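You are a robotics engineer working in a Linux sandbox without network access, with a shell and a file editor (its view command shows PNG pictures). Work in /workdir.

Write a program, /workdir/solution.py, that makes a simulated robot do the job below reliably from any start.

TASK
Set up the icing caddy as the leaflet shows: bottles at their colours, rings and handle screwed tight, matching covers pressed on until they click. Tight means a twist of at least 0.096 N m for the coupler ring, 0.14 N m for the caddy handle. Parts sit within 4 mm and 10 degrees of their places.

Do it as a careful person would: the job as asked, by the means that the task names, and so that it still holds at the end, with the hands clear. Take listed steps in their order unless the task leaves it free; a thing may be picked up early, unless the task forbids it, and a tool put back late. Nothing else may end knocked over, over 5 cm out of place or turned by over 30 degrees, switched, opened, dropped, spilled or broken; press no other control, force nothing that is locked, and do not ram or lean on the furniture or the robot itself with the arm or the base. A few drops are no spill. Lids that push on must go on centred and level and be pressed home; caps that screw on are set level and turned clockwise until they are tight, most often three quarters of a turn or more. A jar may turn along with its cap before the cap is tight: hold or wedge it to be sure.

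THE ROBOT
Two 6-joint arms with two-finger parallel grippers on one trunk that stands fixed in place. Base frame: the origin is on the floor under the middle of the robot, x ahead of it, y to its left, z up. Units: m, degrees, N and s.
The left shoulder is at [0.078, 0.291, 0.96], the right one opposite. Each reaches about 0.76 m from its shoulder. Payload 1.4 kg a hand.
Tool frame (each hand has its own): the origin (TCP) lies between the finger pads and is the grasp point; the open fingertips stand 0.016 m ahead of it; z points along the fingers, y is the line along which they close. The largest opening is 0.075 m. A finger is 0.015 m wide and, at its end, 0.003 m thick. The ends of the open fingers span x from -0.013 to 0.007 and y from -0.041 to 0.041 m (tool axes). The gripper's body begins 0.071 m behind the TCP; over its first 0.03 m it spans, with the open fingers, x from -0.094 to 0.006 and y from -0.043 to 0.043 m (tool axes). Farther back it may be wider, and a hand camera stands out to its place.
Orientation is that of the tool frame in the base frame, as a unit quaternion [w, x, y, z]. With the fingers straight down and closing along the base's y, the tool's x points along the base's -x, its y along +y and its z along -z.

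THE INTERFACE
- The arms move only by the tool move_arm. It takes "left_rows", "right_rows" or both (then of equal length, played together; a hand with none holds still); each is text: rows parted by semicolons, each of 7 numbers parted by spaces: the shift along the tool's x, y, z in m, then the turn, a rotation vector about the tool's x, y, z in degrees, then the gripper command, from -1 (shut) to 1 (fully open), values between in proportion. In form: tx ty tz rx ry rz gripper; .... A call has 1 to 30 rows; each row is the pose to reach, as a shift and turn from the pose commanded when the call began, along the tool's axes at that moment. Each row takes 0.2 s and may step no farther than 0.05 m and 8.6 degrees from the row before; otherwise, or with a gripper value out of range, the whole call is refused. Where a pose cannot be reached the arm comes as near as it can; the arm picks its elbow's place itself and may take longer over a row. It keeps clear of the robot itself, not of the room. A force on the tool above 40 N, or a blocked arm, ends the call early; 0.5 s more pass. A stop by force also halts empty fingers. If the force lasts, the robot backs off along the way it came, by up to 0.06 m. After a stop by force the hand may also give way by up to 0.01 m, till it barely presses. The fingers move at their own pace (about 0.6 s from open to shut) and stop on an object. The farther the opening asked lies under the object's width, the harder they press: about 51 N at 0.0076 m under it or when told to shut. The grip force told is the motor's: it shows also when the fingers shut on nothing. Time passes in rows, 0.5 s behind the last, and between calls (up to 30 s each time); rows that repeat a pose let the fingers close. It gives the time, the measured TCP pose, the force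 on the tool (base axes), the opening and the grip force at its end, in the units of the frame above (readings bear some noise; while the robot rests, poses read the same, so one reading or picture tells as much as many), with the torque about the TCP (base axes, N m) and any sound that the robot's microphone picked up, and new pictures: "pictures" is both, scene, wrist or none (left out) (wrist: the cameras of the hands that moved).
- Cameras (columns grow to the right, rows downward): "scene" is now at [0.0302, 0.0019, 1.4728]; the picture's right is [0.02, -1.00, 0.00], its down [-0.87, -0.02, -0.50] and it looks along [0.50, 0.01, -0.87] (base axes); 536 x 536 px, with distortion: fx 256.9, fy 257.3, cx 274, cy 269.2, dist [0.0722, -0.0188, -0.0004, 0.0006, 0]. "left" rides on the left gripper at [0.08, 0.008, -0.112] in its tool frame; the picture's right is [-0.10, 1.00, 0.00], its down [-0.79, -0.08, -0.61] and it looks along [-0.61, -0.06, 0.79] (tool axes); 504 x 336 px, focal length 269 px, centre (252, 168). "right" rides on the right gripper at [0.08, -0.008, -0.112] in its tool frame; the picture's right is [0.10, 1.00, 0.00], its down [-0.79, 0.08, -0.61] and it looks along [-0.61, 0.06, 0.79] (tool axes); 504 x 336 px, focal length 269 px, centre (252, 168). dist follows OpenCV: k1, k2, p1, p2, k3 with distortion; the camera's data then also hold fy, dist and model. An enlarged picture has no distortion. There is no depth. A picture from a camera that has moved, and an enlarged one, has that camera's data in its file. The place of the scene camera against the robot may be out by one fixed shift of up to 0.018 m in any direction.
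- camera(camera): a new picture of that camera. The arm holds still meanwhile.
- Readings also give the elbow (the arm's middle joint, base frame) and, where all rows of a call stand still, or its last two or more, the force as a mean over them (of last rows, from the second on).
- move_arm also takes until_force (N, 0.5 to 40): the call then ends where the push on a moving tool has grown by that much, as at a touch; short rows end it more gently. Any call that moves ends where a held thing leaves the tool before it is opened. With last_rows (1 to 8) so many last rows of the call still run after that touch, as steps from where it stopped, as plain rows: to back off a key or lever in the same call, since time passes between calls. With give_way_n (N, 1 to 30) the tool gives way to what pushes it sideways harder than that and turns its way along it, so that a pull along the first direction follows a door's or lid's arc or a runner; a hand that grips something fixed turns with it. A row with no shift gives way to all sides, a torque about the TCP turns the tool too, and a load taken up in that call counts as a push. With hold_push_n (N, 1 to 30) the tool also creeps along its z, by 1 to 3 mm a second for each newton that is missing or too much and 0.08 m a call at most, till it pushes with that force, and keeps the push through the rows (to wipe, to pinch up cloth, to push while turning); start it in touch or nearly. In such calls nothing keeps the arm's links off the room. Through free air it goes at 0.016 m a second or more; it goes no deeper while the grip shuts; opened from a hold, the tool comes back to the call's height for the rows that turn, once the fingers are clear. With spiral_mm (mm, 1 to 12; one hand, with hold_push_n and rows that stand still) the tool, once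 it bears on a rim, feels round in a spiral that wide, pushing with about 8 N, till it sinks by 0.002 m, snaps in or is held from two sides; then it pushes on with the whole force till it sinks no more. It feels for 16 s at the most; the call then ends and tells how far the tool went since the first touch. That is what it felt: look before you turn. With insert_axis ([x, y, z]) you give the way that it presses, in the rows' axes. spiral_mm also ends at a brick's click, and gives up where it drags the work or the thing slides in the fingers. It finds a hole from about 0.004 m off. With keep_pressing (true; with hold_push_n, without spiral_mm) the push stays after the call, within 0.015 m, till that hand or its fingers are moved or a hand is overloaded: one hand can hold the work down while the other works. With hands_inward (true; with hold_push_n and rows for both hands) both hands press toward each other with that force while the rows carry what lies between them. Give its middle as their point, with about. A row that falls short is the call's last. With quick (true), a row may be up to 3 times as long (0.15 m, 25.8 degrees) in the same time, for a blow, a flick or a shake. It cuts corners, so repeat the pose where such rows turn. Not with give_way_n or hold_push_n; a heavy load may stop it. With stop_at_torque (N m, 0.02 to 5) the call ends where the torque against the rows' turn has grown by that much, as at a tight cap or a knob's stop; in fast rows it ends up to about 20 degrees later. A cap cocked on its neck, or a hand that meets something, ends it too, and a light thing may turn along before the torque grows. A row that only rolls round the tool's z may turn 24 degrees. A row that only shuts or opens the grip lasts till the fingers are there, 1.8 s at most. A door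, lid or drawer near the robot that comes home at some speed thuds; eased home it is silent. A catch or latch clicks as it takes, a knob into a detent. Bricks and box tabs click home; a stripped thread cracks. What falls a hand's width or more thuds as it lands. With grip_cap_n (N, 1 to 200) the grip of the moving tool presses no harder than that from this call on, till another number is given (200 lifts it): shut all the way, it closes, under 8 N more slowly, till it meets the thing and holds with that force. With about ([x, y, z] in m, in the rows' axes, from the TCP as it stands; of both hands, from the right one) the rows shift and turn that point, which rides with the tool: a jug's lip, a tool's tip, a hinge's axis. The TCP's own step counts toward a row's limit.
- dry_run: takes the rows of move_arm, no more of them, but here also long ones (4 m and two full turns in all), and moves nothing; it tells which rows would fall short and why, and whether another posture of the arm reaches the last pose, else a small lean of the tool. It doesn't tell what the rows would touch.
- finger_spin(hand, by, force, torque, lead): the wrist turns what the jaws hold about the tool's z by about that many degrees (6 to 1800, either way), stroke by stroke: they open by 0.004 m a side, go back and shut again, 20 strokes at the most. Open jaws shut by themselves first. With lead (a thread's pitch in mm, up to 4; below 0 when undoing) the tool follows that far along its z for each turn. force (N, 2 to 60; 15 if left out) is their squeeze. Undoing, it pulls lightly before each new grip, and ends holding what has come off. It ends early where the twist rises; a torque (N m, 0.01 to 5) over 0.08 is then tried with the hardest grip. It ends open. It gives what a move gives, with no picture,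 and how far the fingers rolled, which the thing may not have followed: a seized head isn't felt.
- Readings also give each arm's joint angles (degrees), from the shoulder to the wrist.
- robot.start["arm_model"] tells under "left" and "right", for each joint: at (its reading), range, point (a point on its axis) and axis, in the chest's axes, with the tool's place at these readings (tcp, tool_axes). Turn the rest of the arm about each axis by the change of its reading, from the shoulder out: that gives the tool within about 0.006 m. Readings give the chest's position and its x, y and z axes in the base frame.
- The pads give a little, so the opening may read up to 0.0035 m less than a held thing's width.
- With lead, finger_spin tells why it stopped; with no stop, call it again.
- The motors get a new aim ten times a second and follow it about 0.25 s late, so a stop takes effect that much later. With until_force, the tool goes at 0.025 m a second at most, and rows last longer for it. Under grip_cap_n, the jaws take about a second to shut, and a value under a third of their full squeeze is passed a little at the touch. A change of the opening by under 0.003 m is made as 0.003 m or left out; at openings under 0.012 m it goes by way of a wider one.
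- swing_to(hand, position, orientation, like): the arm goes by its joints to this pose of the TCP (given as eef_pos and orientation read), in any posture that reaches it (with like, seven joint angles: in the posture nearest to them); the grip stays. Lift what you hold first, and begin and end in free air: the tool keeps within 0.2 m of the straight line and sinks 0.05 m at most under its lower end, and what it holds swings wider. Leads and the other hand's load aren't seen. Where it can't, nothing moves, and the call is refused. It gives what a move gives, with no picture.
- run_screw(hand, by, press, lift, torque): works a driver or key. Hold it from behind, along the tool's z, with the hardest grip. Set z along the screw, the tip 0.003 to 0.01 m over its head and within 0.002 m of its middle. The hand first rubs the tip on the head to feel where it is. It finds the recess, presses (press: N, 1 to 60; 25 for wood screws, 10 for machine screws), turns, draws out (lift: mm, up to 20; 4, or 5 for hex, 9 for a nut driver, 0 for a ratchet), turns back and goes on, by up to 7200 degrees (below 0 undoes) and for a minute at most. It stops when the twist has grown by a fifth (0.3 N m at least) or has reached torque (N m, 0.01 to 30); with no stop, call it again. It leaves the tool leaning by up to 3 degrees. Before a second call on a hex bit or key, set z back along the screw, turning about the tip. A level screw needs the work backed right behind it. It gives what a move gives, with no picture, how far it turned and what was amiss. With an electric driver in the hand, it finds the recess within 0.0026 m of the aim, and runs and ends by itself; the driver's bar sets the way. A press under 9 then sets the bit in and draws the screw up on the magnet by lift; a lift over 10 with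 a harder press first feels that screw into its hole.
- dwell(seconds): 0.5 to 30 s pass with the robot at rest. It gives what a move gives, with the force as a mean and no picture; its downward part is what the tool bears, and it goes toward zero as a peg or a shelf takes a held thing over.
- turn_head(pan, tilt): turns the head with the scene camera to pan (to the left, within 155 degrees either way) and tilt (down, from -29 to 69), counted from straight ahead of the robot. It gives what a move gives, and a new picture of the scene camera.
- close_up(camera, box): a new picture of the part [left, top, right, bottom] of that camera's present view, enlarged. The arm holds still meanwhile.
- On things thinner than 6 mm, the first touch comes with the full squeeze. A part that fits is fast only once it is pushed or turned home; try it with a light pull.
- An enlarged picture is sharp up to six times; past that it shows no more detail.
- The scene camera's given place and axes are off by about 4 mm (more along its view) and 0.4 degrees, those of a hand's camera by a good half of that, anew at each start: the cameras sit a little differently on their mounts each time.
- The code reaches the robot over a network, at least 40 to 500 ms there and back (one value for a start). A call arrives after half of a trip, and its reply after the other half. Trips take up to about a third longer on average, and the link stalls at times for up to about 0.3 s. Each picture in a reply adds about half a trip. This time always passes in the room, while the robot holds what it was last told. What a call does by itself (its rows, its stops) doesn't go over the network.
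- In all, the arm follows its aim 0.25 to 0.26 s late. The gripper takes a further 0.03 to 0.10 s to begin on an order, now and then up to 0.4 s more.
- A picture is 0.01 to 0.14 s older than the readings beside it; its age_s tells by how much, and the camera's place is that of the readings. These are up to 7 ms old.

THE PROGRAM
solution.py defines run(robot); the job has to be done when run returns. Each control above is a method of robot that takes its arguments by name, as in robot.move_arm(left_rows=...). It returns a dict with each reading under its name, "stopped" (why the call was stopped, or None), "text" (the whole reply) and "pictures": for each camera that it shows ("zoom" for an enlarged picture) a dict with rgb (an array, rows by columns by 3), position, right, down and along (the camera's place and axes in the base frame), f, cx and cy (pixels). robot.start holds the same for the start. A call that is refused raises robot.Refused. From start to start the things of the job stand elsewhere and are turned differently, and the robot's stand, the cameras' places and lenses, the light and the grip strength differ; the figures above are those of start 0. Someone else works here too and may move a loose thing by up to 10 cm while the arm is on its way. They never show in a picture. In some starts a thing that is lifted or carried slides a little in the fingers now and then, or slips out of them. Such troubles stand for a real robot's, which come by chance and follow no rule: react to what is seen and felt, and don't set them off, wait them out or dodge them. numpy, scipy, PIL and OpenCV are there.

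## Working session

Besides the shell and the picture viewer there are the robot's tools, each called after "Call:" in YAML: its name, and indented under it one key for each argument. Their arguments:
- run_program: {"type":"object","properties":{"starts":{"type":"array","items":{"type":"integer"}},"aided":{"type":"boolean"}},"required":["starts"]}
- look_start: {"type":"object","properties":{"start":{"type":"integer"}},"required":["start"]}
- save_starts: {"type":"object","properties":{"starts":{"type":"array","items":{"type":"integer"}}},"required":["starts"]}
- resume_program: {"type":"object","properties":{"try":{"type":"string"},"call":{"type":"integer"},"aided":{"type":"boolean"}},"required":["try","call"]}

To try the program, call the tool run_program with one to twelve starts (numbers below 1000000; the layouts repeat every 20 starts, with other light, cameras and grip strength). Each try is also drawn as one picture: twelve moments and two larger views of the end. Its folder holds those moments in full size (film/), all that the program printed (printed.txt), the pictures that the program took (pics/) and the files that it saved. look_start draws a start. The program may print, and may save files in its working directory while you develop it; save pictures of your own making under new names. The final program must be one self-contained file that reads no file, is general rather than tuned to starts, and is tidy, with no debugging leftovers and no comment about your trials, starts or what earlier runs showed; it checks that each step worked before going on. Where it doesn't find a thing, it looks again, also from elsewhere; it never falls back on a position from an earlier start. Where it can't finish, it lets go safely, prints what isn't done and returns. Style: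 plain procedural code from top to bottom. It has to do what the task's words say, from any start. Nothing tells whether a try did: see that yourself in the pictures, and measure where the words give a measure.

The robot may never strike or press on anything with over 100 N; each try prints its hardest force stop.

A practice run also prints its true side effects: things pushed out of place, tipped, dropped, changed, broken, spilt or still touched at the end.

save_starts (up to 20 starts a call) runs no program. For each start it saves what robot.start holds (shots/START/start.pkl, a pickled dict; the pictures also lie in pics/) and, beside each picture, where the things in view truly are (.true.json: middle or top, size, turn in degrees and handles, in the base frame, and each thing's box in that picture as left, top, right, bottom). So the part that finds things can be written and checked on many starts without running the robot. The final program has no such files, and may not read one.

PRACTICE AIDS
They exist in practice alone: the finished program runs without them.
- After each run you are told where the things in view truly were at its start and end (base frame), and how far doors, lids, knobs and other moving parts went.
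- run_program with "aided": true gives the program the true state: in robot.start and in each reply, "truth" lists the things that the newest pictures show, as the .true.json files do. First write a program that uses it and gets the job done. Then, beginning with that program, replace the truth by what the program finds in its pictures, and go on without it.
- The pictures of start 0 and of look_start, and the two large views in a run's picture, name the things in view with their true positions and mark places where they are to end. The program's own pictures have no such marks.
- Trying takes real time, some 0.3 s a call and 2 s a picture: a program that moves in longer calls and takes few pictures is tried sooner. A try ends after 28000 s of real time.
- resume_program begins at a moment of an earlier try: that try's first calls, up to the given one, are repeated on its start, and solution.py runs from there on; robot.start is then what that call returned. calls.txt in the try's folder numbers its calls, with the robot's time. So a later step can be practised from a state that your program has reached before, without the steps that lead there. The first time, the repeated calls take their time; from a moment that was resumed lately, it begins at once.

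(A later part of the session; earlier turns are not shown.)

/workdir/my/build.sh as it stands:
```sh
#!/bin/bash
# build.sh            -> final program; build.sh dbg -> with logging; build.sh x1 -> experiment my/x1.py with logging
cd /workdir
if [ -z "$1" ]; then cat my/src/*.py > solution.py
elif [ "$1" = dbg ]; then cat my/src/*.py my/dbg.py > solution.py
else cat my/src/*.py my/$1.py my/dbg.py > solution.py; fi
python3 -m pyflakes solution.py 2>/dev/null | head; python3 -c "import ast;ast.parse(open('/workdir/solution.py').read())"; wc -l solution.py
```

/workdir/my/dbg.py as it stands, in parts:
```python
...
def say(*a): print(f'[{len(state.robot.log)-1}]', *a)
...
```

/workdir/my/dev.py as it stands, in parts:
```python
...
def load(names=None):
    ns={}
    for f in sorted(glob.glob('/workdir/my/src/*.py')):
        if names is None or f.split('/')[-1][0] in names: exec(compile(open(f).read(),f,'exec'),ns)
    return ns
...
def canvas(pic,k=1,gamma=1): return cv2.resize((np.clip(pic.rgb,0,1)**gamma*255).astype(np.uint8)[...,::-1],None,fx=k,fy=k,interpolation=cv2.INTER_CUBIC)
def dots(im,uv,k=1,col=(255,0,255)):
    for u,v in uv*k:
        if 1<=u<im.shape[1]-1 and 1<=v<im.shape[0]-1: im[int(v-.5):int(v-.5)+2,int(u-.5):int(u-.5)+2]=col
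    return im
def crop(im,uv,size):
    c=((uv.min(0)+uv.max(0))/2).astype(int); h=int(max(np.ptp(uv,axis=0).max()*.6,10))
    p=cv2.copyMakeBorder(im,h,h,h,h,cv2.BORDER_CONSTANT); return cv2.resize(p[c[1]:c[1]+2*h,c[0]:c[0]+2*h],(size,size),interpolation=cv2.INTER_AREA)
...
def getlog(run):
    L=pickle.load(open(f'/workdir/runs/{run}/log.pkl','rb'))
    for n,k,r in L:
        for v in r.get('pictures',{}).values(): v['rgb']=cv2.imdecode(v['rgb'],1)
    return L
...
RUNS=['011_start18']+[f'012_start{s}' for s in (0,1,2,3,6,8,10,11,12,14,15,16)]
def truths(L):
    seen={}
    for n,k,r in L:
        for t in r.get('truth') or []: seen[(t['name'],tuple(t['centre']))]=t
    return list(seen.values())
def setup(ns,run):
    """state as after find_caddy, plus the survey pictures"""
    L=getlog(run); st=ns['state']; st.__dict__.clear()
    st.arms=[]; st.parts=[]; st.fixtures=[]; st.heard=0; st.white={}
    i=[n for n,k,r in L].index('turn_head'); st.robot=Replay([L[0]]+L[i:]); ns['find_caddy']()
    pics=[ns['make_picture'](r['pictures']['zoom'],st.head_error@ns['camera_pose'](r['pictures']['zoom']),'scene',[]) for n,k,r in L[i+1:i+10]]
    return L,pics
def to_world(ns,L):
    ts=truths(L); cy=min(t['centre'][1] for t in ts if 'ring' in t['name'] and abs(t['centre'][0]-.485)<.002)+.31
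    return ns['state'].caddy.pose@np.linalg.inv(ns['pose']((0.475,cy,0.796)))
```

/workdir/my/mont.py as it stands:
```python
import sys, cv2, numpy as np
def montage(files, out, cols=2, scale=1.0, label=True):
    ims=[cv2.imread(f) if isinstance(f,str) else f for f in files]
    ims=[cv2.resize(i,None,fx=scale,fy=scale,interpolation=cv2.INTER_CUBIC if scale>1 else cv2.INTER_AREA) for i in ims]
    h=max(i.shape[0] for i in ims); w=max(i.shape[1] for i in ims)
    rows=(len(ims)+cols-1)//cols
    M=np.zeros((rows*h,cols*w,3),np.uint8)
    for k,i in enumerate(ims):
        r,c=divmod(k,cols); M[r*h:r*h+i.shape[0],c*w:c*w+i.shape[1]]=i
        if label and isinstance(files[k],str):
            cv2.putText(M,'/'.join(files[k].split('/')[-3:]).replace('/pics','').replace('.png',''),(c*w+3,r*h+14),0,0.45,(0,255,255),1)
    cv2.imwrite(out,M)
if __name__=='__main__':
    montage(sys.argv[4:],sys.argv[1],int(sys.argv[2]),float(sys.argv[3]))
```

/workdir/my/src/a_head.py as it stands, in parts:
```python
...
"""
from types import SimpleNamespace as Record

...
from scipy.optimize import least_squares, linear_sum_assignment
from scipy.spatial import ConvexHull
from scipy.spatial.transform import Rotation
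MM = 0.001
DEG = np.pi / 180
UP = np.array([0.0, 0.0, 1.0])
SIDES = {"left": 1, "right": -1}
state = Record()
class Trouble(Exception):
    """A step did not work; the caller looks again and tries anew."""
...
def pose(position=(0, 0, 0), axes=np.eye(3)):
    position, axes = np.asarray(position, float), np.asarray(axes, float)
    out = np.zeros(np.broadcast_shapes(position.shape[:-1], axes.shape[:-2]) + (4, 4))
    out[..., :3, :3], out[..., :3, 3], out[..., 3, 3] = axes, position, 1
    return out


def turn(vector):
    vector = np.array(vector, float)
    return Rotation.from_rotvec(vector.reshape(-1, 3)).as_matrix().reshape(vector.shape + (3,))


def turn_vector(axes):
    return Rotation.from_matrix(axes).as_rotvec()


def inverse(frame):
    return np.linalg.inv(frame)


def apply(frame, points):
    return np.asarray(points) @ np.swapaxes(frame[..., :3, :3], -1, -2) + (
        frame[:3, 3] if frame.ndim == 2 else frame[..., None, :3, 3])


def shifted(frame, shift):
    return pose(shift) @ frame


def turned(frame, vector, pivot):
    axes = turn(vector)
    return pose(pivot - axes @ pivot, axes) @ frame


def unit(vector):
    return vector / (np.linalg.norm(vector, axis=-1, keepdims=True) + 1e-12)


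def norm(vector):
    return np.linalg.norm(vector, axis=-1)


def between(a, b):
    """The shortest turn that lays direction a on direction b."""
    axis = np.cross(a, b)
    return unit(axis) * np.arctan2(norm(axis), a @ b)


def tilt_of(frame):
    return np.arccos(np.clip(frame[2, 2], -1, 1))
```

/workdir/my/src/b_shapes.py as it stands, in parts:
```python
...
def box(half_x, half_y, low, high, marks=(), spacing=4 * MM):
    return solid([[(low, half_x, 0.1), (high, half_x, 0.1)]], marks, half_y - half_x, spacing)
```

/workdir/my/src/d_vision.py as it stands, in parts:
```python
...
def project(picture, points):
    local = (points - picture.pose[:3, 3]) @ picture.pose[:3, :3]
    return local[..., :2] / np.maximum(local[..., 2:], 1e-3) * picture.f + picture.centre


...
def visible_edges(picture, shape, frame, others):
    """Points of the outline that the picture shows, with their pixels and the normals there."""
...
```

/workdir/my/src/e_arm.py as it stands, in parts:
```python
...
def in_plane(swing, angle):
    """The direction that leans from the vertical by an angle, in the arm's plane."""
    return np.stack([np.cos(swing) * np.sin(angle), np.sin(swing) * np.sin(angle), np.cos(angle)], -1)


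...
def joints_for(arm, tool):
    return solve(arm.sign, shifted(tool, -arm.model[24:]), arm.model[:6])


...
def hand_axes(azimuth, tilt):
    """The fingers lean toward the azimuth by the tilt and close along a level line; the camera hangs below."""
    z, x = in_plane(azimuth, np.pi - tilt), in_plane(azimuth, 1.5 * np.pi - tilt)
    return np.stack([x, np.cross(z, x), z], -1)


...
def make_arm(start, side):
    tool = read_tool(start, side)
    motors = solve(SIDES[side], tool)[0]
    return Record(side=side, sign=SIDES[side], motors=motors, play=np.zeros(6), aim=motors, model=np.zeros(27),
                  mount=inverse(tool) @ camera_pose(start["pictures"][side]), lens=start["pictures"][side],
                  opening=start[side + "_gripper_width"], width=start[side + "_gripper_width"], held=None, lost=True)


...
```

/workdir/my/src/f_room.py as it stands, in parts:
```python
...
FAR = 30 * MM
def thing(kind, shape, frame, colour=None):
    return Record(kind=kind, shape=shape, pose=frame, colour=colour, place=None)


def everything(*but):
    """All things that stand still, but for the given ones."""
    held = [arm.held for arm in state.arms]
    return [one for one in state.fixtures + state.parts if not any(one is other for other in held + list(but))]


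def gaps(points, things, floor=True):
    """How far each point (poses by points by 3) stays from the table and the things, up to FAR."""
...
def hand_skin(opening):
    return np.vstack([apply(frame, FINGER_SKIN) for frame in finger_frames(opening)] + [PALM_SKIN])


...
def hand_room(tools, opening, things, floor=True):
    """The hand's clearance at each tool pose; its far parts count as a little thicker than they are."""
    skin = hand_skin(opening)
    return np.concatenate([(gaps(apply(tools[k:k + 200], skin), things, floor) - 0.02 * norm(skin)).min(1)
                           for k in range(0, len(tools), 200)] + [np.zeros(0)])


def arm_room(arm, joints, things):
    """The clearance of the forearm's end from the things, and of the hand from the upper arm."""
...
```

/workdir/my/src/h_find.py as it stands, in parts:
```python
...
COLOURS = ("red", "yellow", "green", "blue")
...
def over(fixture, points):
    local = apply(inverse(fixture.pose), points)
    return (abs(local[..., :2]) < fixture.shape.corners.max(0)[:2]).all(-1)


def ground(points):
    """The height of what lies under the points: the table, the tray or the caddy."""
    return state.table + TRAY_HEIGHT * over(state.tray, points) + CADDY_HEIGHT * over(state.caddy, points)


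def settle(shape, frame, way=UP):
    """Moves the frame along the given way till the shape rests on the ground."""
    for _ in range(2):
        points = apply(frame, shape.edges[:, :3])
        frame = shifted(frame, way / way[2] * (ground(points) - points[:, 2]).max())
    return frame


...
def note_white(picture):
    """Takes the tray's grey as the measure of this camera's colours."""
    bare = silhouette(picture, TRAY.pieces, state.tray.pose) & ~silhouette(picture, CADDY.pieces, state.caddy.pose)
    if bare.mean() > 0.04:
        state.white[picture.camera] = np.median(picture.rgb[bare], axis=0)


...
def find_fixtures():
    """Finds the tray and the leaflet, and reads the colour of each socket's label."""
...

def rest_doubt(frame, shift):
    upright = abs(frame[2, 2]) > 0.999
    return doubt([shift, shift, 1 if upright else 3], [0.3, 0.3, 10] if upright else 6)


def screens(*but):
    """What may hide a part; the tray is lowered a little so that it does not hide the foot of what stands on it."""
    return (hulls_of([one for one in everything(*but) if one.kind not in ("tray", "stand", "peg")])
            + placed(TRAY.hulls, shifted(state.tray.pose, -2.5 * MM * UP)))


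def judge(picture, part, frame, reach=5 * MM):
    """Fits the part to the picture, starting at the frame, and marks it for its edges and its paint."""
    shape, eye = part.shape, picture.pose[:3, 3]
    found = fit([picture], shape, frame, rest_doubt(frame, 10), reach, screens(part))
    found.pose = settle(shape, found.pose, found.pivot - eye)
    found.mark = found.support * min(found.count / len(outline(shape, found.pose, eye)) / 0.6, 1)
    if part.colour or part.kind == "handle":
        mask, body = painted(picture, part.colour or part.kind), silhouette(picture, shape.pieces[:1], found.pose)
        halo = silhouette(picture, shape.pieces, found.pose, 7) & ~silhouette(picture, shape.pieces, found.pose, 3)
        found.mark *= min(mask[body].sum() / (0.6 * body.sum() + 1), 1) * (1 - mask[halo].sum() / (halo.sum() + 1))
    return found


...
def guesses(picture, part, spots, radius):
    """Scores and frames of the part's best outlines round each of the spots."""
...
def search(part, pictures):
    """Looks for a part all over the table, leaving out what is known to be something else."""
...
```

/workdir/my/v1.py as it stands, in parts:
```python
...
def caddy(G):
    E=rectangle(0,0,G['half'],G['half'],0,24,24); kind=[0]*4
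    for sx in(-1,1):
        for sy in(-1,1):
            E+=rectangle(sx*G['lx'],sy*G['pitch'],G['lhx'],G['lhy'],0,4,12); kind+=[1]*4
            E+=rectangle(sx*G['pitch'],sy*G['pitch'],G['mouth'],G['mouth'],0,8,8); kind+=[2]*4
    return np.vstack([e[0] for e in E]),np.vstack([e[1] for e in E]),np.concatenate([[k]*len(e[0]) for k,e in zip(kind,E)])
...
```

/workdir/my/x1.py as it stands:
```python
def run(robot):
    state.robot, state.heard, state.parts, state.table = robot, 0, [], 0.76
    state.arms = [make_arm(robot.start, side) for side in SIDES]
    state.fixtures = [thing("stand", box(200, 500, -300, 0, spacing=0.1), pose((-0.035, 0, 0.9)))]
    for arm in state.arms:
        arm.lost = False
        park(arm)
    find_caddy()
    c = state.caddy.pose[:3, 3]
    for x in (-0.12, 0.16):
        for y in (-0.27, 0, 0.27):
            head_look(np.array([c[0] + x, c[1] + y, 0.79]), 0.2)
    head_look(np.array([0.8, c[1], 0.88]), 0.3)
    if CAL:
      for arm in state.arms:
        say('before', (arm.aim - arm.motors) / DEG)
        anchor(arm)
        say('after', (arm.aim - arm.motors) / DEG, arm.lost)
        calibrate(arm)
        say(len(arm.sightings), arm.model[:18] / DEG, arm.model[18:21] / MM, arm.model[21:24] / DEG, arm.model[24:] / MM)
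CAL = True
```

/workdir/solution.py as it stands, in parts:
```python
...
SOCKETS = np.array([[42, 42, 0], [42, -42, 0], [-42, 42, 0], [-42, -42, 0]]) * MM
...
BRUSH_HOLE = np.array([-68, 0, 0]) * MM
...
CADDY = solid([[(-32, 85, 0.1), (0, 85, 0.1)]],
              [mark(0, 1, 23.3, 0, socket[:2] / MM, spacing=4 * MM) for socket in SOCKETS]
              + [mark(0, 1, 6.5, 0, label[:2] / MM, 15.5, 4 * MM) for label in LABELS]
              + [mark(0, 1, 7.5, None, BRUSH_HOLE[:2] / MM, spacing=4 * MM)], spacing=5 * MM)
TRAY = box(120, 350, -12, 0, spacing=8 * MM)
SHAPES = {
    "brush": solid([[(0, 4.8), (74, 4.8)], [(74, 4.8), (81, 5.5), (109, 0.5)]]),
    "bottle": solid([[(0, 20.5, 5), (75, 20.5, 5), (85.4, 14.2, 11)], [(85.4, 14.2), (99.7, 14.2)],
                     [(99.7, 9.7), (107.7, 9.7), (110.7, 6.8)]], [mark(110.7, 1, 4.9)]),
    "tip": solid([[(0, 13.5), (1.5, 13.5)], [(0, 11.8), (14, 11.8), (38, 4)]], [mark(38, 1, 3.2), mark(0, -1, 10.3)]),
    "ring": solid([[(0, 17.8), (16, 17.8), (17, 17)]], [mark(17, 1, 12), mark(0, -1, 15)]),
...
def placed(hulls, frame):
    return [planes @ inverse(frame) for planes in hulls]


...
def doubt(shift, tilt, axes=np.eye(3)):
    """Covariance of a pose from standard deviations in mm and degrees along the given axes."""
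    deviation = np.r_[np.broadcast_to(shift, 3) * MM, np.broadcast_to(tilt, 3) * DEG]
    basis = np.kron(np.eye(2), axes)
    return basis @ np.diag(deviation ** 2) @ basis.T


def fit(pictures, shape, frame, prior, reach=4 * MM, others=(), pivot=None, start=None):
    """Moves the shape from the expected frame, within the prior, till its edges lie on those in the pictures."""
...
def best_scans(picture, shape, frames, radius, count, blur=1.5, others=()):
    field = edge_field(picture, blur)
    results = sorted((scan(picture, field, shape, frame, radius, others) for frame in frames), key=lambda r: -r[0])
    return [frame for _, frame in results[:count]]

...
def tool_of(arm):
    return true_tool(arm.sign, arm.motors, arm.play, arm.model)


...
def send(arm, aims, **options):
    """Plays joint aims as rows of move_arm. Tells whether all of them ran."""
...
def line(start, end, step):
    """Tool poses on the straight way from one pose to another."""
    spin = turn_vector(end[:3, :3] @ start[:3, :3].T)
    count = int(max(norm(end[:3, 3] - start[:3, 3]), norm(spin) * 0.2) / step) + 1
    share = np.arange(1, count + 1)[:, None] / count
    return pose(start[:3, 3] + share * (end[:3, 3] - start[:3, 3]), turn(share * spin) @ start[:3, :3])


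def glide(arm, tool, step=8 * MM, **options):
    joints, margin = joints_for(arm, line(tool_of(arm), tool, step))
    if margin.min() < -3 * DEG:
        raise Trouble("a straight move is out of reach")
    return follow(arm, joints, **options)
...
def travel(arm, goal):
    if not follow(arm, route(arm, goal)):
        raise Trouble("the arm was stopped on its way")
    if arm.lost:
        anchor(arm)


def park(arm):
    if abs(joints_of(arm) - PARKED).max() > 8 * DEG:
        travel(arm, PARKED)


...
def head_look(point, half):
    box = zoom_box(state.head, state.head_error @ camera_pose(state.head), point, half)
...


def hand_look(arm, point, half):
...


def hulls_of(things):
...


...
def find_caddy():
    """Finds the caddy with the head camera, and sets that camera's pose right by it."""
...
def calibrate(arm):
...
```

```bash
cd /workdir; cat > my/t2.py <<'E'
from dev import *
ns=load('abcdefgh'); globals().update({k:v for k,v in ns.items() if not k.startswith('__')})
ims=[]; sh=SHAPES['tip']
for run in ['011_start18','012_start1','012_start2','012_start6','012_start11']:
    L,pics=setup(ns,run); W=to_world(ns,L)
    state.tray=thing('tray',TRAY,state.caddy.pose@pose((.0224,0,-.03))); note_white(pics[0])
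    t=[t for t in truths(L) if t['name']=='icing tip' and t['tilt']>90][0]; mid=apply(W,t['centre'])
    p=min(pics[2:8],key=lambda p:abs(project(p,mid)-268).max()); part=thing('tip',sh,None)
    g=sorted(guesses(p,part,[mid],0.01),key=lambda r:-r[0])[:4]
    fs=[judge(p,part,settle(sh,F,apply(F,sh.middle)-p.pose[:3,3])) for s,_,F in g]
    print(run,[round(s,2) for s,_,F in g],[round(f.mark,2) for f in fs])
    for F in (g[0][2],max(fs,key=lambda f:f.mark).pose):
        px=visible_edges(p,sh,F,[])[1]; ims.append(crop(dots(canvas(p,6,.7),px,6),px*6,300))
montage(ims,'../tmp/a.png',5,1)
E
cd my; python3 t2.py
```

```text
011_start18 [0.52, 0.43, 0.39, 0.35] [np.float64(0.48), np.float64(0.36), np.float64(0.31), np.float64(0.33)]
012_start1 [0.6, 0.47, 0.46, 0.45] [np.float64(0.5), np.float64(0.5), np.float64(0.38), np.float64(0.39)]
012_start2 [0.37, 0.32, 0.31, 0.24] [np.float64(0.59), np.float64(0.6), np.float64(0.25), np.float64(0.29)]
012_start6 [0.43, 0.42, 0.3, 0.3] [np.float64(0.54), np.float64(0.33), np.float64(0.29), np.float64(0.34)]
012_start11 [0.46, 0.4, 0.33, 0.31] [np.float64(0.55), np.float64(0.33), np.float64(0.54), np.float64(0.31)]
```

View /workdir/tmp/a.png

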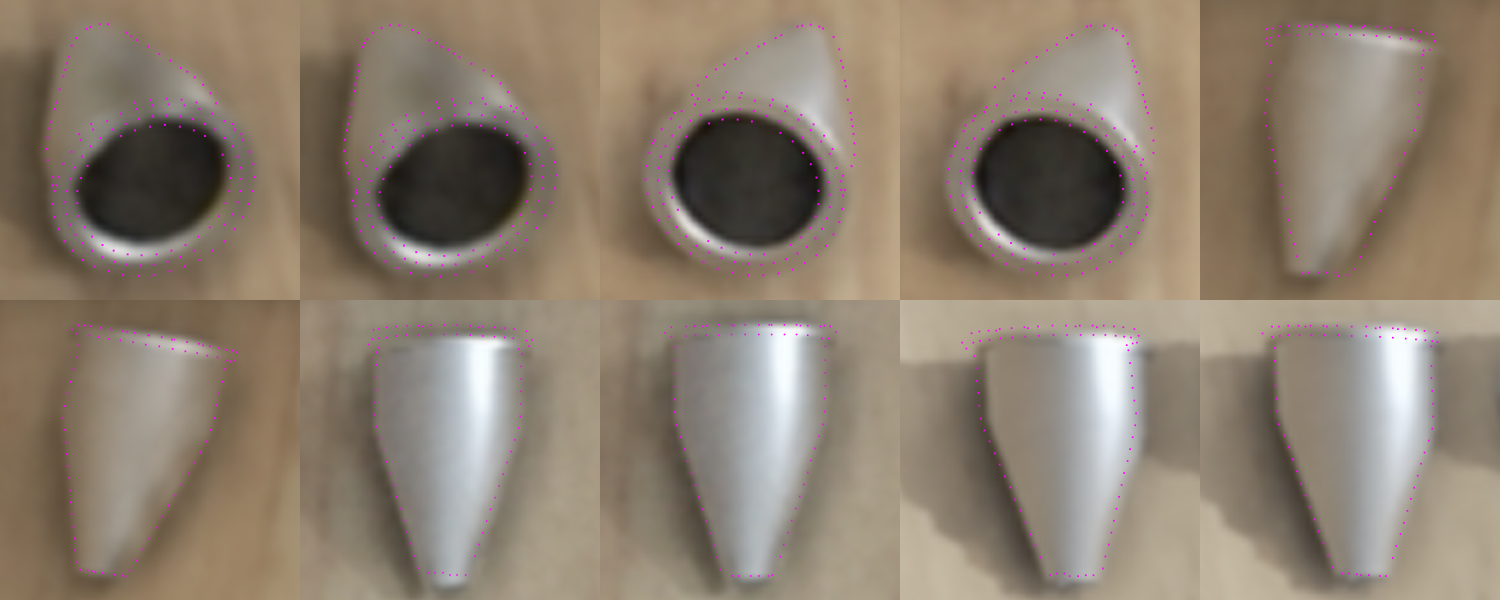

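```bash
cd /workdir
cp my/t.py my/t_find.py
cat > my/src/i_plan.py <<'E'
# ---------------------------------------------------------------- choosing grips

# Where a part is taken, in mm: height on its axis, width there, the pad's point that lies on the axis
# (ahead of the TCP); then the grip's cost, and whether it serves to fit the part or only to move it about.
HOLDS = {"brush": [(58, 9.6, 4, 0, True), (58, 9.6, 12.5, 1, True)],
         "bottle": [(62, 41, 0, 0, True), (62, 41, 8, 0.7, True), (42, 41, 2, 0.7, False), (92, 28.4, 6, 3, False)],
         "tip": [(12, 23.6, 8, 0, True), (11, 23.6, 12, 1.5, True)],
         "ring": [(10, 37.4, 10, 0, True)],
         "cover": [(27, 31, 3, 0, True), (27, 31, 8, 0.4, True), (27, 31, 12, 1.5, True)],
         "handle": [(150, 30.6, 4, 0, True), (150, 30.6, 9, 0.7, True), (95, 15, 8, 0, False), (95, 15, 12, 1, False)]}
SPINS = pose(axes=turn(np.outer(np.arange(0, 360, 15) * DEG, UP)))
PLAY = 11 * MM
NEVER = 1e3


def grips_for(kind):
    """The tool's poses in the part's frame; the fingers come at any angle in a plane through its axis."""
    shape, grips = SHAPES[kind], []

    def add(axes, height, width, depth, cost, fitting):
        tool = pose(UP * height * MM - axes @ [0.5 * MM, 0, depth * MM], axes)
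        back = 32 * MM - apply(inverse(tool), shape.corners)[:, 2].min()
        grips.append(Record(tool=tool, width=width * MM, cost=cost, fitting=fitting, back=min(back, 0.11), flat=width == 41))

    for height, width, depth, cost, fitting in HOLDS[kind]:
        for angle in range(-120, 121, 10):
            add(hand_axes(0, angle * DEG), height, width, depth, cost + 0.5 * (angle < 0), fitting and angle <= 70)
    if kind == "cover":
        for angle in (90, -90):
            add(turn([angle * DEG, 0, 0]), 20, 40, 0, 1.5, False)
    return grips


def backed(tools, distance):
    return tools @ pose(-np.multiply.outer(distance, UP))


def stances(arm, grips, frame, lift, things=None):
    """The cost of each grip at each spin round a part; without things only reach and the ground count."""
    tools = frame @ SPINS @ np.array([grip.tool for grip in grips])[:, None]
    square = np.arange(len(SPINS)) % (len(SPINS) // 4) == 0
    rows, columns = np.nonzero((tools[..., 2, 2] < -0.25) & np.array([square | (not grip.flat) for grip in grips]))
    here = tools[rows, columns]
    ways = np.stack([here, shifted(here, UP * lift), backed(here, np.array([grip.back for grip in grips])[rows])])
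    joints, margin = joints_for(arm, ways)
    margin = margin.min(0)
    cost = 2 * np.exp(-margin / (6 * DEG)) + 0.3 * (joints[0, :, 5] / (90 * DEG)) ** 2
    room = np.where(margin > 3 * DEG, FAR, -FAR)
    widths = np.array([grip.width for grip in grips])[rows]
    for width in np.unique(widths):
        which = np.flatnonzero((widths == width) & (room > 0))
        skin = hand_skin(width + PLAY)
        heights = here[which, 2, :3] @ skin.T + here[which, 2, 3:] - 0.02 * norm(skin)
        room[which] = heights.min(1) - ground(frame[:3, 3] if things is None else np.array([9, 9, 0]))
        which = which[room[which] > 0]
        if things is not None and len(which):
            room[which] = things_room(arm, ways[:, which], joints[:, which], width + PLAY, things)
    costs = np.full(tools.shape[:2], NEVER)
    costs[rows, columns] = np.where(room > -5 * MM, cost + 2.5 * np.exp(-room / (2 * MM)), NEVER) + NEVER * (room < 0) * (things is None)
    return costs, tools


def things_room(arm, ways, joints, opening, things):
    """The clearance on the way in and out. Fixed things must stay clear; loose ones may be brushed at a cost."""
    loose = [one for one in things if one.kind in SHAPES and one.place is None]
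    fixed = [one for one in things if not any(one is other for other in loose)]
    tools = np.concatenate([ways, pose((ways[:1, :, :3, 3] + ways[2:, :, :3, 3]) / 2, ways[0, :, :3, :3])])
    firm, soft = (hand_room(tools.reshape(-1, 4, 4), opening, group).reshape(4, -1).min(0) for group in (fixed, loose))
    firm = np.minimum(firm, arm_room(arm, joints.reshape(-1, 6), things).reshape(3, -1).min(0))
    return np.where(firm > 0.5 * MM, np.minimum(firm, soft), -FAR)


def free_frames(part):
    """Poses on free ground in which the part could be put down, standing or lying."""
    things = [one for one in everything(part) if one.kind != "tray"]
    grid = np.mgrid[-0.22:0.2:0.02, -0.33:0.34:0.02, 0:1].reshape(3, -1).T + state.caddy.pose[:3, 3]
    grid[:, 2] = ground(grid)
    frames = []
    for tilt in {"ring": (0,), "tip": (0, 108), "handle": (86.5,), "brush": (90,)}.get(part.kind, (0, 90)):
        radius = part.shape.size if tilt else part.shape.corners[:, 0].max()
        rim = in_plane(np.linspace(0, 2 * np.pi, 16), np.full(16, np.pi / 2))
        even = (ground(grid[:, None] + rim * (radius + 5 * MM)) == grid[:, 2:]).all(1)
        around = grid[:, None] + np.vstack([rim * radius, rim * (radius + 25 * MM), rim * radius / 2]) + UP * 10 * MM
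        room = np.where(even, gaps(around, things, floor=False).min(1), -1)
        for _ in range(8):
            spot = grid[(room - 0.02 * abs(grid[:, 0] - 0.36)).argmax()]
            if room.max() < -12 * MM:
                break
            room[norm(grid - spot) < 0.09] = -1
            for azimuth in range(0, 360, 30) if tilt else (0, 30, 60) if part.kind == "bottle" else (0,):
                axes = turn(UP * azimuth * DEG) @ turn([0, tilt * DEG, 0])
                frames.append(settle(part.shape, pose(spot - axes @ part.shape.middle, axes)))
    if part.kind == "handle":
        frames.append(state.tray.pose @ pose(PEG_PLACE))
    return frames


def plan(part, goal, lift):
    """The first leg of the cheapest way to the goal, with stops on the table where the grip has to change."""
    grips, things = grips_for(part.kind), everything(part)
    frames, exact = [part.pose, goal], [True, True]
    fitting = np.array([[0 if grip.fitting else NEVER] for grip in grips])

    def rate(index):
        results = [stances(arm, grips, frames[index], lift if index == 1 else 35 * MM, things if exact[index] else None)
                   for arm in state.arms]
        return np.array([costs + (fitting if index == 1 else 0) for costs, _ in results]), results[0][1]

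    rated = [rate(0), rate(1)]
    penalty = np.array([[3 + grip.cost + part.failed.get((arm.side, index), 0) for index, grip in enumerate(grips)]
                        for arm in state.arms]).ravel()
    while True:
        best = np.array([costs.min(2).ravel() for costs, _ in rated], np.float32)
        legs = np.array([(row + penalty + best).min(1) for row in best])
        total, before = dijkstra(legs, indices=1, return_predecessors=True)
        path = [0]
        while path[-1] != 1:
            path.append(before[path[-1]])
        rough = [index for index in path if not exact[index]]
        if len(frames) == 2 and total[0] > 9 and (more := free_frames(part)):
            frames, exact = frames + more, exact + [False] * len(more)
            rated += [rate(index) for index in range(2, len(frames))]
        elif total[0] >= NEVER:
            raise Trouble(f"no grip reaches the {name(part)}")
        elif rough:
            exact[rough[0]] = True
            rated[rough[0]] = rate(rough[0])
        else:
            break
    side, index = divmod((best[0] + penalty + best[path[1]]).argmin(), len(grips))
    pick, put = (rated[k][1][index, rated[k][0][side, index].argmin()] for k in path[:2])
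    return Record(arm=state.arms[side], grip=grips[index], key=(state.arms[side].side, index), pick=pick, put=put,
                  frame=frames[path[1]], last=path[1] == 1, total=total[0], legs=len(path) - 1)
E
python3 - <<'E'
p='/workdir/my/src/f_room.py'; s=open(p).read()
s=s.replace('''    return Record(kind=kind, shape=shape, pose=frame, colour=colour, place=None)
''','''    return Record(kind=kind, shape=shape, pose=frame, colour=colour, place=None, failed={})


def name(part):
    return f"{part.colour} {part.kind}" if part.colour else part.kind
''')
s=s.replace('''    return [one for one in state.fixtures + state.parts if not any(one is other for other in held + list(but))]''',
'''    return [one for one in state.fixtures + state.parts
            if one.pose is not None and not any(one is other for other in held + list(but))]''')
open(p,'w').write(s)
p='/workdir/my/src/a_head.py'; s=open(p).read()
s=s.replace("from scipy.spatial import ConvexHull","from scipy.sparse.csgraph import dijkstra\nfrom scipy.spatial import ConvexHull")
open(p,'w').write(s)
E
cat > my/t_plan.py <<'E'
from dev import *
ns=load('abcdefghi'); globals().update({k:v for k,v in ns.items() if not k.startswith('__')})
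np.set_printoptions(precision=0)
def scene(run):
    L=getlog(run); found=pickle.load(open(f'../tmp/found_{run}.pkl','rb'))
    state.arms=[make_arm(L[0][2],s) for s in SIDES]; sh=dict(SHAPES,caddy=CADDY,tray=TRAY,leaflet=LEAFLET,holder=HOLDER,peg=PEG)
    ts=[thing(k,sh[k],F,c) for k,c,F in found]; n={}
    state.parts=[]; state.fixtures=[thing("stand", box(200, 500, -300, 0, spacing=0.1), pose((-0.035, 0, 0.9)))]
    for t in ts:
        n[t.kind]=n.get(t.kind,0)+1
        if t.kind not in SHAPES: state.fixtures.append(t); setattr(state,t.kind,t)
        elif n[t.kind]<=4: state.parts.append(t)
    state.table=state.caddy.pose[2,3]-.042
    for a in state.arms: a.model[24:]=(-.002,0,state.table-.754)
def goals():
    C=state.caddy.pose; P=lambda k,c=None:[p for p in state.parts if p.kind==k and p.place is None and (c is None or p.colour==c)]
    for p in P('brush'): yield p,C@pose(BRUSH_HOLE-UP*.02),.035
    for k,z,lift in (('bottle',-.024,.035),('tip',.0757,.025),('ring',.066,.06),('cover',.08,.045)):
        for c,s in zip(COLOURS,SOCKETS):
            ps=P(k,c if k in('bottle','cover') else None)
            if ps: yield ps[0],C@pose(s+UP*z),lift
    for p in P('handle'): yield p,C,.135
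for run in [RUNS[int(i)] for i in sys.argv[1:]]:
    scene(run); out=run
    for part,goal,lift in goals():
        t=time.time(); s=f'{name(part)[:9]} T{tilt_of(part.pose)/DEG:.0f}:'
        try:
            for i in range(4):
                leg=plan(part,goal,lift); g=leg.grip
                s+=f' {leg.arm.side[0]}{np.arctan2(g.tool[0,2],-g.tool[2,2])/DEG:.0f}'+(f'({leg.total:.0f})' if i==0 else '')+('' if leg.last else f'>T{tilt_of(leg.frame)/DEG:.0f}'); part.pose=leg.frame
                if leg.last: break
        except Trouble as e: s+=' FAIL'
        part.pose=goal; part.place=1
        out+=f' | {s}'+(f' {time.time()-t:.0f}s' if time.time()-t>3 else '')
    print(out,flush=True)
E
cd my; export OMP_NUM_THREADS=1 OPENBLAS_NUM_THREADS=1; (python3 t_plan.py 1 2 > ../tmp/o1.txt 2>&1 &) ; timeout 570 python3 t_plan.py 4 10 >../tmp/o2.txt 2>&1; sleep 20; cat ../tmp/o1.txt ../tmp/o2.txt
```

```text
012_start0 | brush T0: l50(3) | red bottl T89: l50(6) | yellow bo T0: l40(3) | green bot T1: l60(3) | blue bott T0: r30(3) | tip T0: r50(5) | tip T0: l50(5) | tip T0: r20(5) | tip T0: r40(5) | ring T0: r30(5) | ring T0: r20(5) | ring T0: r20(4) | ring T0: r10(4) | red cover T90: r-60(8)>T90 l70 | yellow co T88: r70(5) | green cov T0: r50(3) | blue cove T88: r70(9) | handle T81: l70(3)
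012_start1 | brush T0: l20(3) | red bottl T0: l40(3) | yellow bo T55: l120(12)>T90 r50 | green bot T0: l30(3) | blue bott T0: l20(4) | tip T0: l30(6) | tip T0: r30(6) | tip T0: r50(5) | tip T108: FAIL | ring T0: r40(5) | ring T0: r30(5) | ring T0: r30(5) | ring T0: r10(4) | red cover T0: r50(3) | yellow co T89: r-60(7) | green cov T0: r50(3) | blue cove T89: r-40(5) | handle T0: l50(3)
012_start3 | brush T0: l30(3) | red bottl T0: l50(3) | yellow bo T91: FAIL | green bot T65: l120(11)>T90 l60>T0 l30 6s | blue bott T0: r60(4) | tip T0: l50(5) | tip T0: l50(5) | tip T0: r20(5) | tip T0: r10(4) | ring T0: r40(5) | ring T0: r30(5) | ring T0: r20(4) | ring T0: r10(4) | red cover T88: r70(8) | yellow co T90: r-50(5) | green cov T0: r50(3) | blue cove T90: r70(8) | handle T0: l60(3)
012_start14 | brush T91: r-40(4) | red bottl T90: l-100(9)>T90 l50 | yellow bo T0: l50(3) | green bot T0: l60(3) | blue bott T89: r-100(10)>T90 r60 4s | tip T0: r50(5) | tip T0: r30(5) | tip T0: r10(4) | tip T0: r10(4) | ring T0: r30(5) | ring T0: r20(4) | ring T0: r10(4) | ring T0: r10(4) | red cover T87: r-40(9) | yellow co T90: r70(6) | green cov T0: r50(3) | blue cove T89: r100(8)>T90 r70 | handle T0: r70(3)
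```

```bash
cd /workdir; python3 - <<'E'
p='/workdir/my/src/i_plan.py'; s=open(p).read()
s=s.replace("range(-120, 121, 10)","range(-140, 141, 10)").replace("(42, 41, 2, 0.7, False)","(35, 41, 4, 0.7, False)")
s=s.replace("cost + 0.5 * (angle < 0), fitting and angle <= 70)","cost + 0.7 * (angle < 0) + (abs(angle) - 35) ** 2 / 1000 * (abs(angle) <= 70) + 1.2 * (abs(angle) > 70),\n                fitting and abs(angle) <= 70)")
open(p,'w').write(s)
p='/workdir/my/src/h_find.py'; s=open(p).read()
s=s.replace('''def rest_doubt(frame, shift):
    upright = abs(frame[2, 2]) > 0.999
    return doubt([shift, shift, 1 if upright else 3], [0.3, 0.3, 10] if upright else 6)
''','''def rest_doubt(part, frame, shift):
    """How far a part at rest may be from where it is expected. A round part has no spin to find."""
    upright = abs(frame[2, 2]) > 0.999
    tilt = 0.3 if upright else shift
    return (doubt([shift, shift, 1 if upright else shift / 3], 0)
            + doubt(0, [tilt, tilt, 8 if part.kind == "bottle" else 0.1], frame[:3, :3]))
''').replace('''def judge(picture, part, frame, reach=5 * MM):''','''def judge(picture, part, frame, shift=8):''').replace("rest_doubt(frame, 10), reach, screens(part))","rest_doubt(part, frame, shift), 5 * MM, screens(part))")
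s+='''

def survey():
    """Checks in the head camera that each loose part is where it was, and looks for those that are not."""
    for arm in state.arms:
        park(arm)
    tiles = [state.caddy.pose[:3, 3] + [x, y, 0] for x in (-0.12, 0.16) for y in (-0.27, 0, 0.27)]
    picture_of = functools.cache(lambda index: head_look(tiles[index], 0.2))
    loose = [part for part in state.parts if part.place is None]
    for part in loose:
        if part.pose is not None:
            picture = picture_of(norm(tiles - apply(part.pose, part.shape.middle)).argmin())
            found = judge(picture, part, part.pose)
            say("check", name(part), round(found.mark, 2)) if found.mark < 0.45 else None
            part.pose = found.pose if found.mark > 0.38 else None
    for part in loose:
        if part.pose is None:
            found = search(part, [picture_of(index) for index in range(len(tiles))])
            part.pose = found.pose if found.mark > 0.38 else None
            say("search", name(part), round(found.mark, 2), part.pose is not None and (part.pose[:3, 3], tilt_of(part.pose) // DEG))
'''
open(p,'w').write(s)
p='/workdir/my/src/a_head.py'; s=open(p).read()
s=s.replace("from types import","import functools\nfrom types import")
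open(p,'w').write(s)
E
cat > my/src/j_hand.py <<'E'
# ---------------------------------------------------------------- taking and putting

GRIP_FORCE = 35


def reach(arm, tool, within=0.8 * MM, pace=0.4):
    """Glides to the pose and corrects what the joints' friction has left over."""
    for _ in range(4):
        if not glide(arm, tool, pace=pace):
            raise Trouble("the hand was stopped")
        if norm((tool_of(arm) - tool)[:3, 3]) < within:
            break
    say("  reach", _, (tool_of(arm) - tool)[:3, 3] / MM, round(norm(turn_vector(tool_of(arm)[:3, :3] @ tool[:3, :3].T)) / DEG, 2))


def set_fingers(arm, opening, force=GRIP_FORCE):
    arm.opening = opening
    send(arm, arm.aim[None], grip_cap_n=force)


def opening_for(arm, tools, width, part):
    """The opening with most room on both sides of the fingers."""
    openings = np.minimum(width + np.array([20, 16, 12, 9, 6]) * MM, 75 * MM)
    things = everything(part)
    rooms = [min(hand_room(tools, opening, things, floor=False).min() + 1 * MM, (opening - width) / 2) for opening in openings]
    return openings[np.argmax(np.round(rooms, 3))]


def sight_loose(arm, part):
    """Looks at the part with the hand camera. Gives the correction to its pose."""
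    picture = hand_look(arm, apply(part.pose, part.shape.middle), part.shape.size + 20 * MM)
    frames = [part.pose] + best_scans(picture, part.shape, [part.pose], 12 * MM, 1, others=screens(part))
    fits = [fit([picture], part.shape, part.pose, rest_doubt(part, part.pose, 3), 4 * MM, screens(part), start=frame) for frame in frames]
    found = max(fits, key=lambda one: one.support)
    note(picture, [(part.shape, found.pose)], "loose")
    say("  loose", name(part), round(found.support, 2), found.count, (found.pivot - apply(part.pose, part.shape.middle)) / MM, turn_vector(found.pose[:3, :3] @ part.pose[:3, :3].T) / DEG)
    if found.support < 0.3:
        raise Trouble(f"the {name(part)} is not where it was")
    correction, part.pose = found.pose @ inverse(part.pose), found.pose
    return correction


def close_on(arm, part, width, force=GRIP_FORCE):
    set_fingers(arm, 0, force)
    say("  width", round(arm.width / MM, 1), round(width / MM, 1))
    if not -5 * MM < arm.width - width < 4 * MM:
        raise Trouble(f"the fingers did not get the {name(part)}")
    grip = inverse(tool_of(arm)) @ part.pose
    across = grip[:3, :3] @ np.round(unit(grip[1, :3] * ([0, 0, 1] if abs(grip[1, 2]) > 0.7 else [1, 1, 0])), 9)
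    middle = apply(grip, UP * np.clip(inverse(grip)[2, 3], 0, part.shape.height))
    grip = turned(grip, between(across, np.array([0, 1, 0])), middle)
    arm.held, arm.grip = part, shifted(grip, [0, -(apply(grip, part.shape.middle) if abs(grip[1, 2]) > 0.7 else middle)[1], 0])


def pick(part, leg):
    arm, grip = leg.arm, leg.grip
    way = line(backed(leg.pick, grip.back), leg.pick, 20 * MM)
    set_fingers(arm, opening_for(arm, way, grip.width, part))
    travel(arm, joints_for(arm, backed(leg.pick, grip.back))[0])
    tool = sight_loose(arm, part) @ leg.pick
    skin = apply(tool, hand_skin(arm.opening))
    tool = shifted(tool, UP * max((ground(skin) - skin[:, 2]).max() + 1.5 * MM, 0))
    arm.retreat = backed(tool, grip.back)
    reach(arm, backed(tool, grip.back - 12 * MM), 3 * MM)
    reach(arm, tool)
    close_on(arm, part, grip.width)
    arm.retreat = None
    if not glide(arm, shifted(tool_of(arm), UP * 35 * MM), pace=0.3):
        raise Trouble(f"the {name(part)} did not come up")


def held_pose(arm):
    return tool_of(arm) @ arm.grip


def sight_held(arm, picture):
    """Measures how the part lies in the fingers: it can slide and turn between them, but hardly sideways."""
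    part, tool = arm.held, tool_of(arm)
    expected = tool @ arm.grip
    fits = []
    for angle in (0, 10, -10, 22, -22, 40, -40):
        prior = doubt([2 + abs(angle), 0.7, 2 + abs(angle)], [0.7, 2 + abs(angle), 0.7], tool[:3, :3])
        start = turned(expected, tool[:3, 1] * angle * DEG, tool[:3, 3])
        start = best_scans(picture, part.shape, [start], 10 * MM, 1)[0] if angle else start
        fits.append(fit([picture], part.shape, expected, prior, 4 * MM, screens(), tool[:3, 3], start))
        if fits[0].support > 0.5:
            break
    found = max(fits, key=lambda one: one.support)
    change = inverse(tool) @ found.pose @ inverse(arm.grip)
    say("  held", round(found.support, 2), found.count, len(fits), change[:3, 3] / MM, turn_vector(change[:3, :3]) / DEG)
    if found.support > 0.25:
        arm.grip = inverse(tool) @ found.pose
    return found.pose


def aligned(frame, goal, square):
    """The goal, spun about its axis to come nearest to the frame; a square part only by quarter turns."""
    near = turn(between(frame[:3, 2], goal[:3, 2])) @ frame[:3, :3]
    spin = turn_vector(goal[:3, :3].T @ near)[2]
    return goal @ pose(axes=turn(UP * (np.round(spin / (np.pi / 2)) * np.pi / 2 if square else spin)))


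def let_go(arm, back):
    """Opens the fingers and draws them out."""
    part, tool = arm.held, tool_of(arm)
    part.pose = held_pose(arm)
    way = line(tool, backed(tool, back), 20 * MM)
    set_fingers(arm, opening_for(arm, way, arm.width + 1 * MM, part))
    arm.held = None
    glide(arm, way[-1], pace=0.4)


def put_down(part, leg):
    """Puts the part on the ground, to be taken anew with another grip."""
    arm = leg.arm
    travel(arm, joints_for(arm, shifted(leg.put, UP * 35 * MM))[0])
    picture = hand_look(arm, apply(held_pose(arm), part.shape.middle), part.shape.size + 15 * MM)
    note(picture, [(part.shape, sight_held(arm, picture))], "held")
    frame = settle(part.shape, aligned(held_pose(arm), leg.frame, leg.grip.flat))
    tool = frame @ inverse(arm.grip)
    reach(arm, shifted(tool, UP * 6 * MM), 2 * MM)
    glide(arm, shifted(tool, -UP * 2.5 * MM), pace=0.1)
    say("  put", (tool_of(arm) - tool)[:3, 3] / MM)
    let_go(arm, leg.grip.back)
    part.pose = settle(part.shape, part.pose)


# ---------------------------------------------------------------- fitting a part

def joined(things):
    """Several things as one shape, in the world frame."""
    edges = [np.column_stack([apply(one.pose, one.shape.edges[:, :3]),
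                              (one.shape.edges[:, 3:12].reshape(-1, 3) @ one.pose[:3, :3].T).reshape(-1, 9),
                              one.shape.edges[:, 12]]) for one in things]
    return Record(edges=np.vstack(edges), hulls=hulls_of(things))


def sight_seat(arm, seat):
    """Sees the held part and its seat in one picture. Gives the seat's pose as this hand finds it."""
    part, mouth = arm.held, apply(seat.pose, UP * seat.depth)
    foot = held_pose(arm)[:3, 3]
    picture = hand_look(arm, (foot + mouth) / 2 + UP * min(part.shape.height, 0.06) / 4, seat.view)
    frame = sight_held(arm, picture)
    shape, others = joined(seat.base), screens(*seat.base) + placed(part.shape.hulls, frame)
    found = fit([picture], shape, np.eye(4), doubt(2, 0.4), 3.5 * MM, others, mouth)
    note(picture, [(part.shape, frame), (shape, found.pose)], "seat")
    say("  seat", round(found.support, 2), found.count, (found.pivot - mouth) / MM, turn_vector(found.pose[:3, :3]) / DEG)
    return shifted(seat.pose, found.pivot - mouth if found.support > 0.3 else np.zeros(3))


def lower(arm, seat, goal, height, force=0):
    """Takes the held part straight down to a height over its goal. Gives the height that it has reached."""
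    tool = shifted(goal, UP * height) @ inverse(arm.grip)
    if not glide(arm, tool, step=4 * MM, pace=0.1, push=-UP * force):
        raise Trouble(f"the {name(arm.held)} was stopped on its way in")
    say("  lower", round(height / MM, 1), force, (held_pose(arm) - goal)[:3, 3] / MM, arm.force)
    return held_pose(arm)[2, 3] - goal[2, 3]


def insert(part, leg, seat):
    arm = leg.arm
    travel(arm, joints_for(arm, shifted(leg.put, UP * seat.lift))[0])
    for height in (seat.depth + 9 * MM, seat.depth + 4 * MM):
        goal = aligned(held_pose(arm), seat.pose, leg.grip.flat)
        if height > seat.depth + 5 * MM:
            reach(arm, shifted(goal, UP * height) @ inverse(arm.grip), 3 * MM)
        goal = aligned(held_pose(arm), sight_seat(arm, seat), leg.grip.flat)
        reach(arm, shifted(goal, UP * (seat.depth + 4 * MM)) @ inverse(arm.grip))
    lower(arm, seat, goal, max(seat.depth - 8 * MM, 0))
    lower(arm, seat, goal, 0)
    for force in seat.forces:
        lower(arm, seat, goal, held_pose(arm)[2, 3] - goal[2, 3] - 0.5 * MM, force)
    sight_seat(arm, seat)
    lower(arm, seat, goal, held_pose(arm)[2, 3] - goal[2, 3])
    let_go(arm, leg.grip.back)
    part.place, part.pose = seat, seat.pose
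E
cat > my/src/k_job.py <<'E'
# ---------------------------------------------------------------- the job

def seat_for(kind, colour):
    """Where a part is to end, what it sits on, how deep it goes in, and from how high it is brought."""
    caddy = state.caddy
    stack = [part for part in state.parts if part.place and part.place.colour == colour]
    base, offset, depth, lift, view, forces = {
        "brush": lambda: ([caddy], BRUSH_HOLE - UP * 20 * MM, 20, 35, 70, (3,)),
        "bottle": lambda: ([caddy], state.sockets[colour] - UP * 24 * MM, 24, 38, 90, (3,)),
        "tip": lambda: (stack, UP * 99.7 * MM, 11, 25, 40, (3,)),
        "ring": lambda: (stack, UP * 90 * MM, 48, 62, 45, (3,)),
        "cover": lambda: (stack, UP * 104 * MM, 34, 48, 50, (3, 10, 20, 28)),
        "handle": lambda: ([caddy], np.zeros(3), 14, 135, 100, (3,))}[kind]()
    return Record(colour=colour, base=base, pose=base[0].pose @ pose(offset), depth=depth * MM, lift=lift * MM, view=view * MM, forces=forces)


def fit_part(kind, colour):
    checkpoint(kind, colour)
    survey()
    seat = seat_for(kind, colour)
    parts = [part for part in state.parts if part.kind == kind and part.colour in (None, colour)
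             and part.place is None and part.pose is not None]
    part = min(parts, key=lambda one: (tilt_of(one.pose) > 0.3, one.pose[0, 3]))
    for _ in range(4):
        leg = plan(part, seat.pose, seat.lift)
        say("PLAN", name(part), leg.arm.side, round(np.arctan2(leg.grip.tool[0, 2], -leg.grip.tool[2, 2]) / DEG), round(leg.total, 1), leg.legs, joints_for(leg.arm, leg.pick)[0] // DEG, joints_for(leg.arm, leg.put)[0] // DEG)
        for arm in state.arms:
            if arm is not leg.arm:
                park(arm)
        pick(part, leg)
        if leg.last:
            return insert(part, leg, seat)
        put_down(part, leg)
        survey()


def prepare(robot):
    state.robot, state.heard, state.parts, state.table, state.white = robot, 0, [], 0.76, {}
    state.arms = [make_arm(robot.start, side) for side in SIDES]
    state.fixtures = [thing("stand", box(200, 500, -300, 0, spacing=0.1), pose((-0.035, 0, 0.9)))]
    for arm in state.arms:
        arm.lost = False
        park(arm)
    find_caddy()
    find_fixtures()
    state.parts = [thing(kind, SHAPES[kind], None, colour) for kind in ("bottle", "cover") for colour in COLOURS]
    state.parts += [thing(kind, SHAPES[kind], None) for kind in ["handle", "brush"] + ["tip"] * 4 + ["ring"] * 4]
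    survey()
    for arm in state.arms:
        calibrate(arm)


def steps():
    far_first = sorted(COLOURS, key=lambda colour: -state.sockets[colour][0])
    return [("brush", None)] + [(kind, colour) for kind in ("bottle", "tip") for colour in far_first]


def run(robot):
    if not resumed(robot):
        prepare(robot)
    for kind, colour in steps():
        if not any(part.kind == kind and part.place and part.place.colour == colour for part in state.parts):
            fit_part(kind, colour)
    checkpoint("end", None)
E
cat >> my/dbg.py <<'E'
import base64, os, zlib
RESUME = None
def checkpoint(*label):
    r = state.robot
    if type(r).__name__ == 'Replay': return
    d = {k: v for k, v in state.__dict__.items() if k != 'robot'}
    os.makedirs('ck', exist_ok=True); n = len(r.log) - 1 + getattr(state, 'offset', 0)
    pickle.dump(d, open(f'ck/{n}.pkl', 'wb')); print(f'=== CHECKPOINT {n}', *label, 't', round(r.last['t']))
def resumed(robot):
    if RESUME is None: return False
    state.__dict__.update(pickle.loads(zlib.decompress(base64.b64decode(RESUME[1])))); state.robot = robot; state.offset = RESUME[0]
    for p in state.parts: p.shape = SHAPES[p.kind]
    return True
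def note(picture, items, label):
    im = cv2.resize((np.clip(picture.rgb, 0, 1) ** 0.8 * 255).astype(np.uint8)[..., ::-1], None, fx=1.5, fy=1.5, interpolation=cv2.INTER_CUBIC)
    for (shape, frame), col in zip(items, [(255, 0, 255), (255, 255, 0), (0, 255, 0)]):
        for u, v in (visible_edges(picture, shape, frame, [])[1] * 1.5).astype(int): im[max(v - 1, 0):v + 1, max(u - 1, 0):u + 1] = col
    os.makedirs('dbg', exist_ok=True); n = len(state.robot.log) - 1
    cv2.imwrite(f'dbg/{n:04d}_{label}.jpg', im)
    pickle.dump((picture.pose, picture.blockers, [f for s, f in items]), open(f'dbg/{n:04d}_{label}.pkl', 'wb'))
E
cat > my/resume.py <<'E'
# resume.py RUN N : appends the checkpoint to solution.py
import sys,pickle,zlib,base64,numpy as np
run,n=sys.argv[1],int(sys.argv[2])
d=pickle.load(open(f'/workdir/runs/{run}/ck/{n}.pkl','rb'))
open('/workdir/solution.py','a').write(f'\nRESUME = ({n}, {base64.b64encode(zlib.compress(pickle.dumps(d)))!r})\n')
E
my/build.sh dbg
```

```text
1399 solution.py
```

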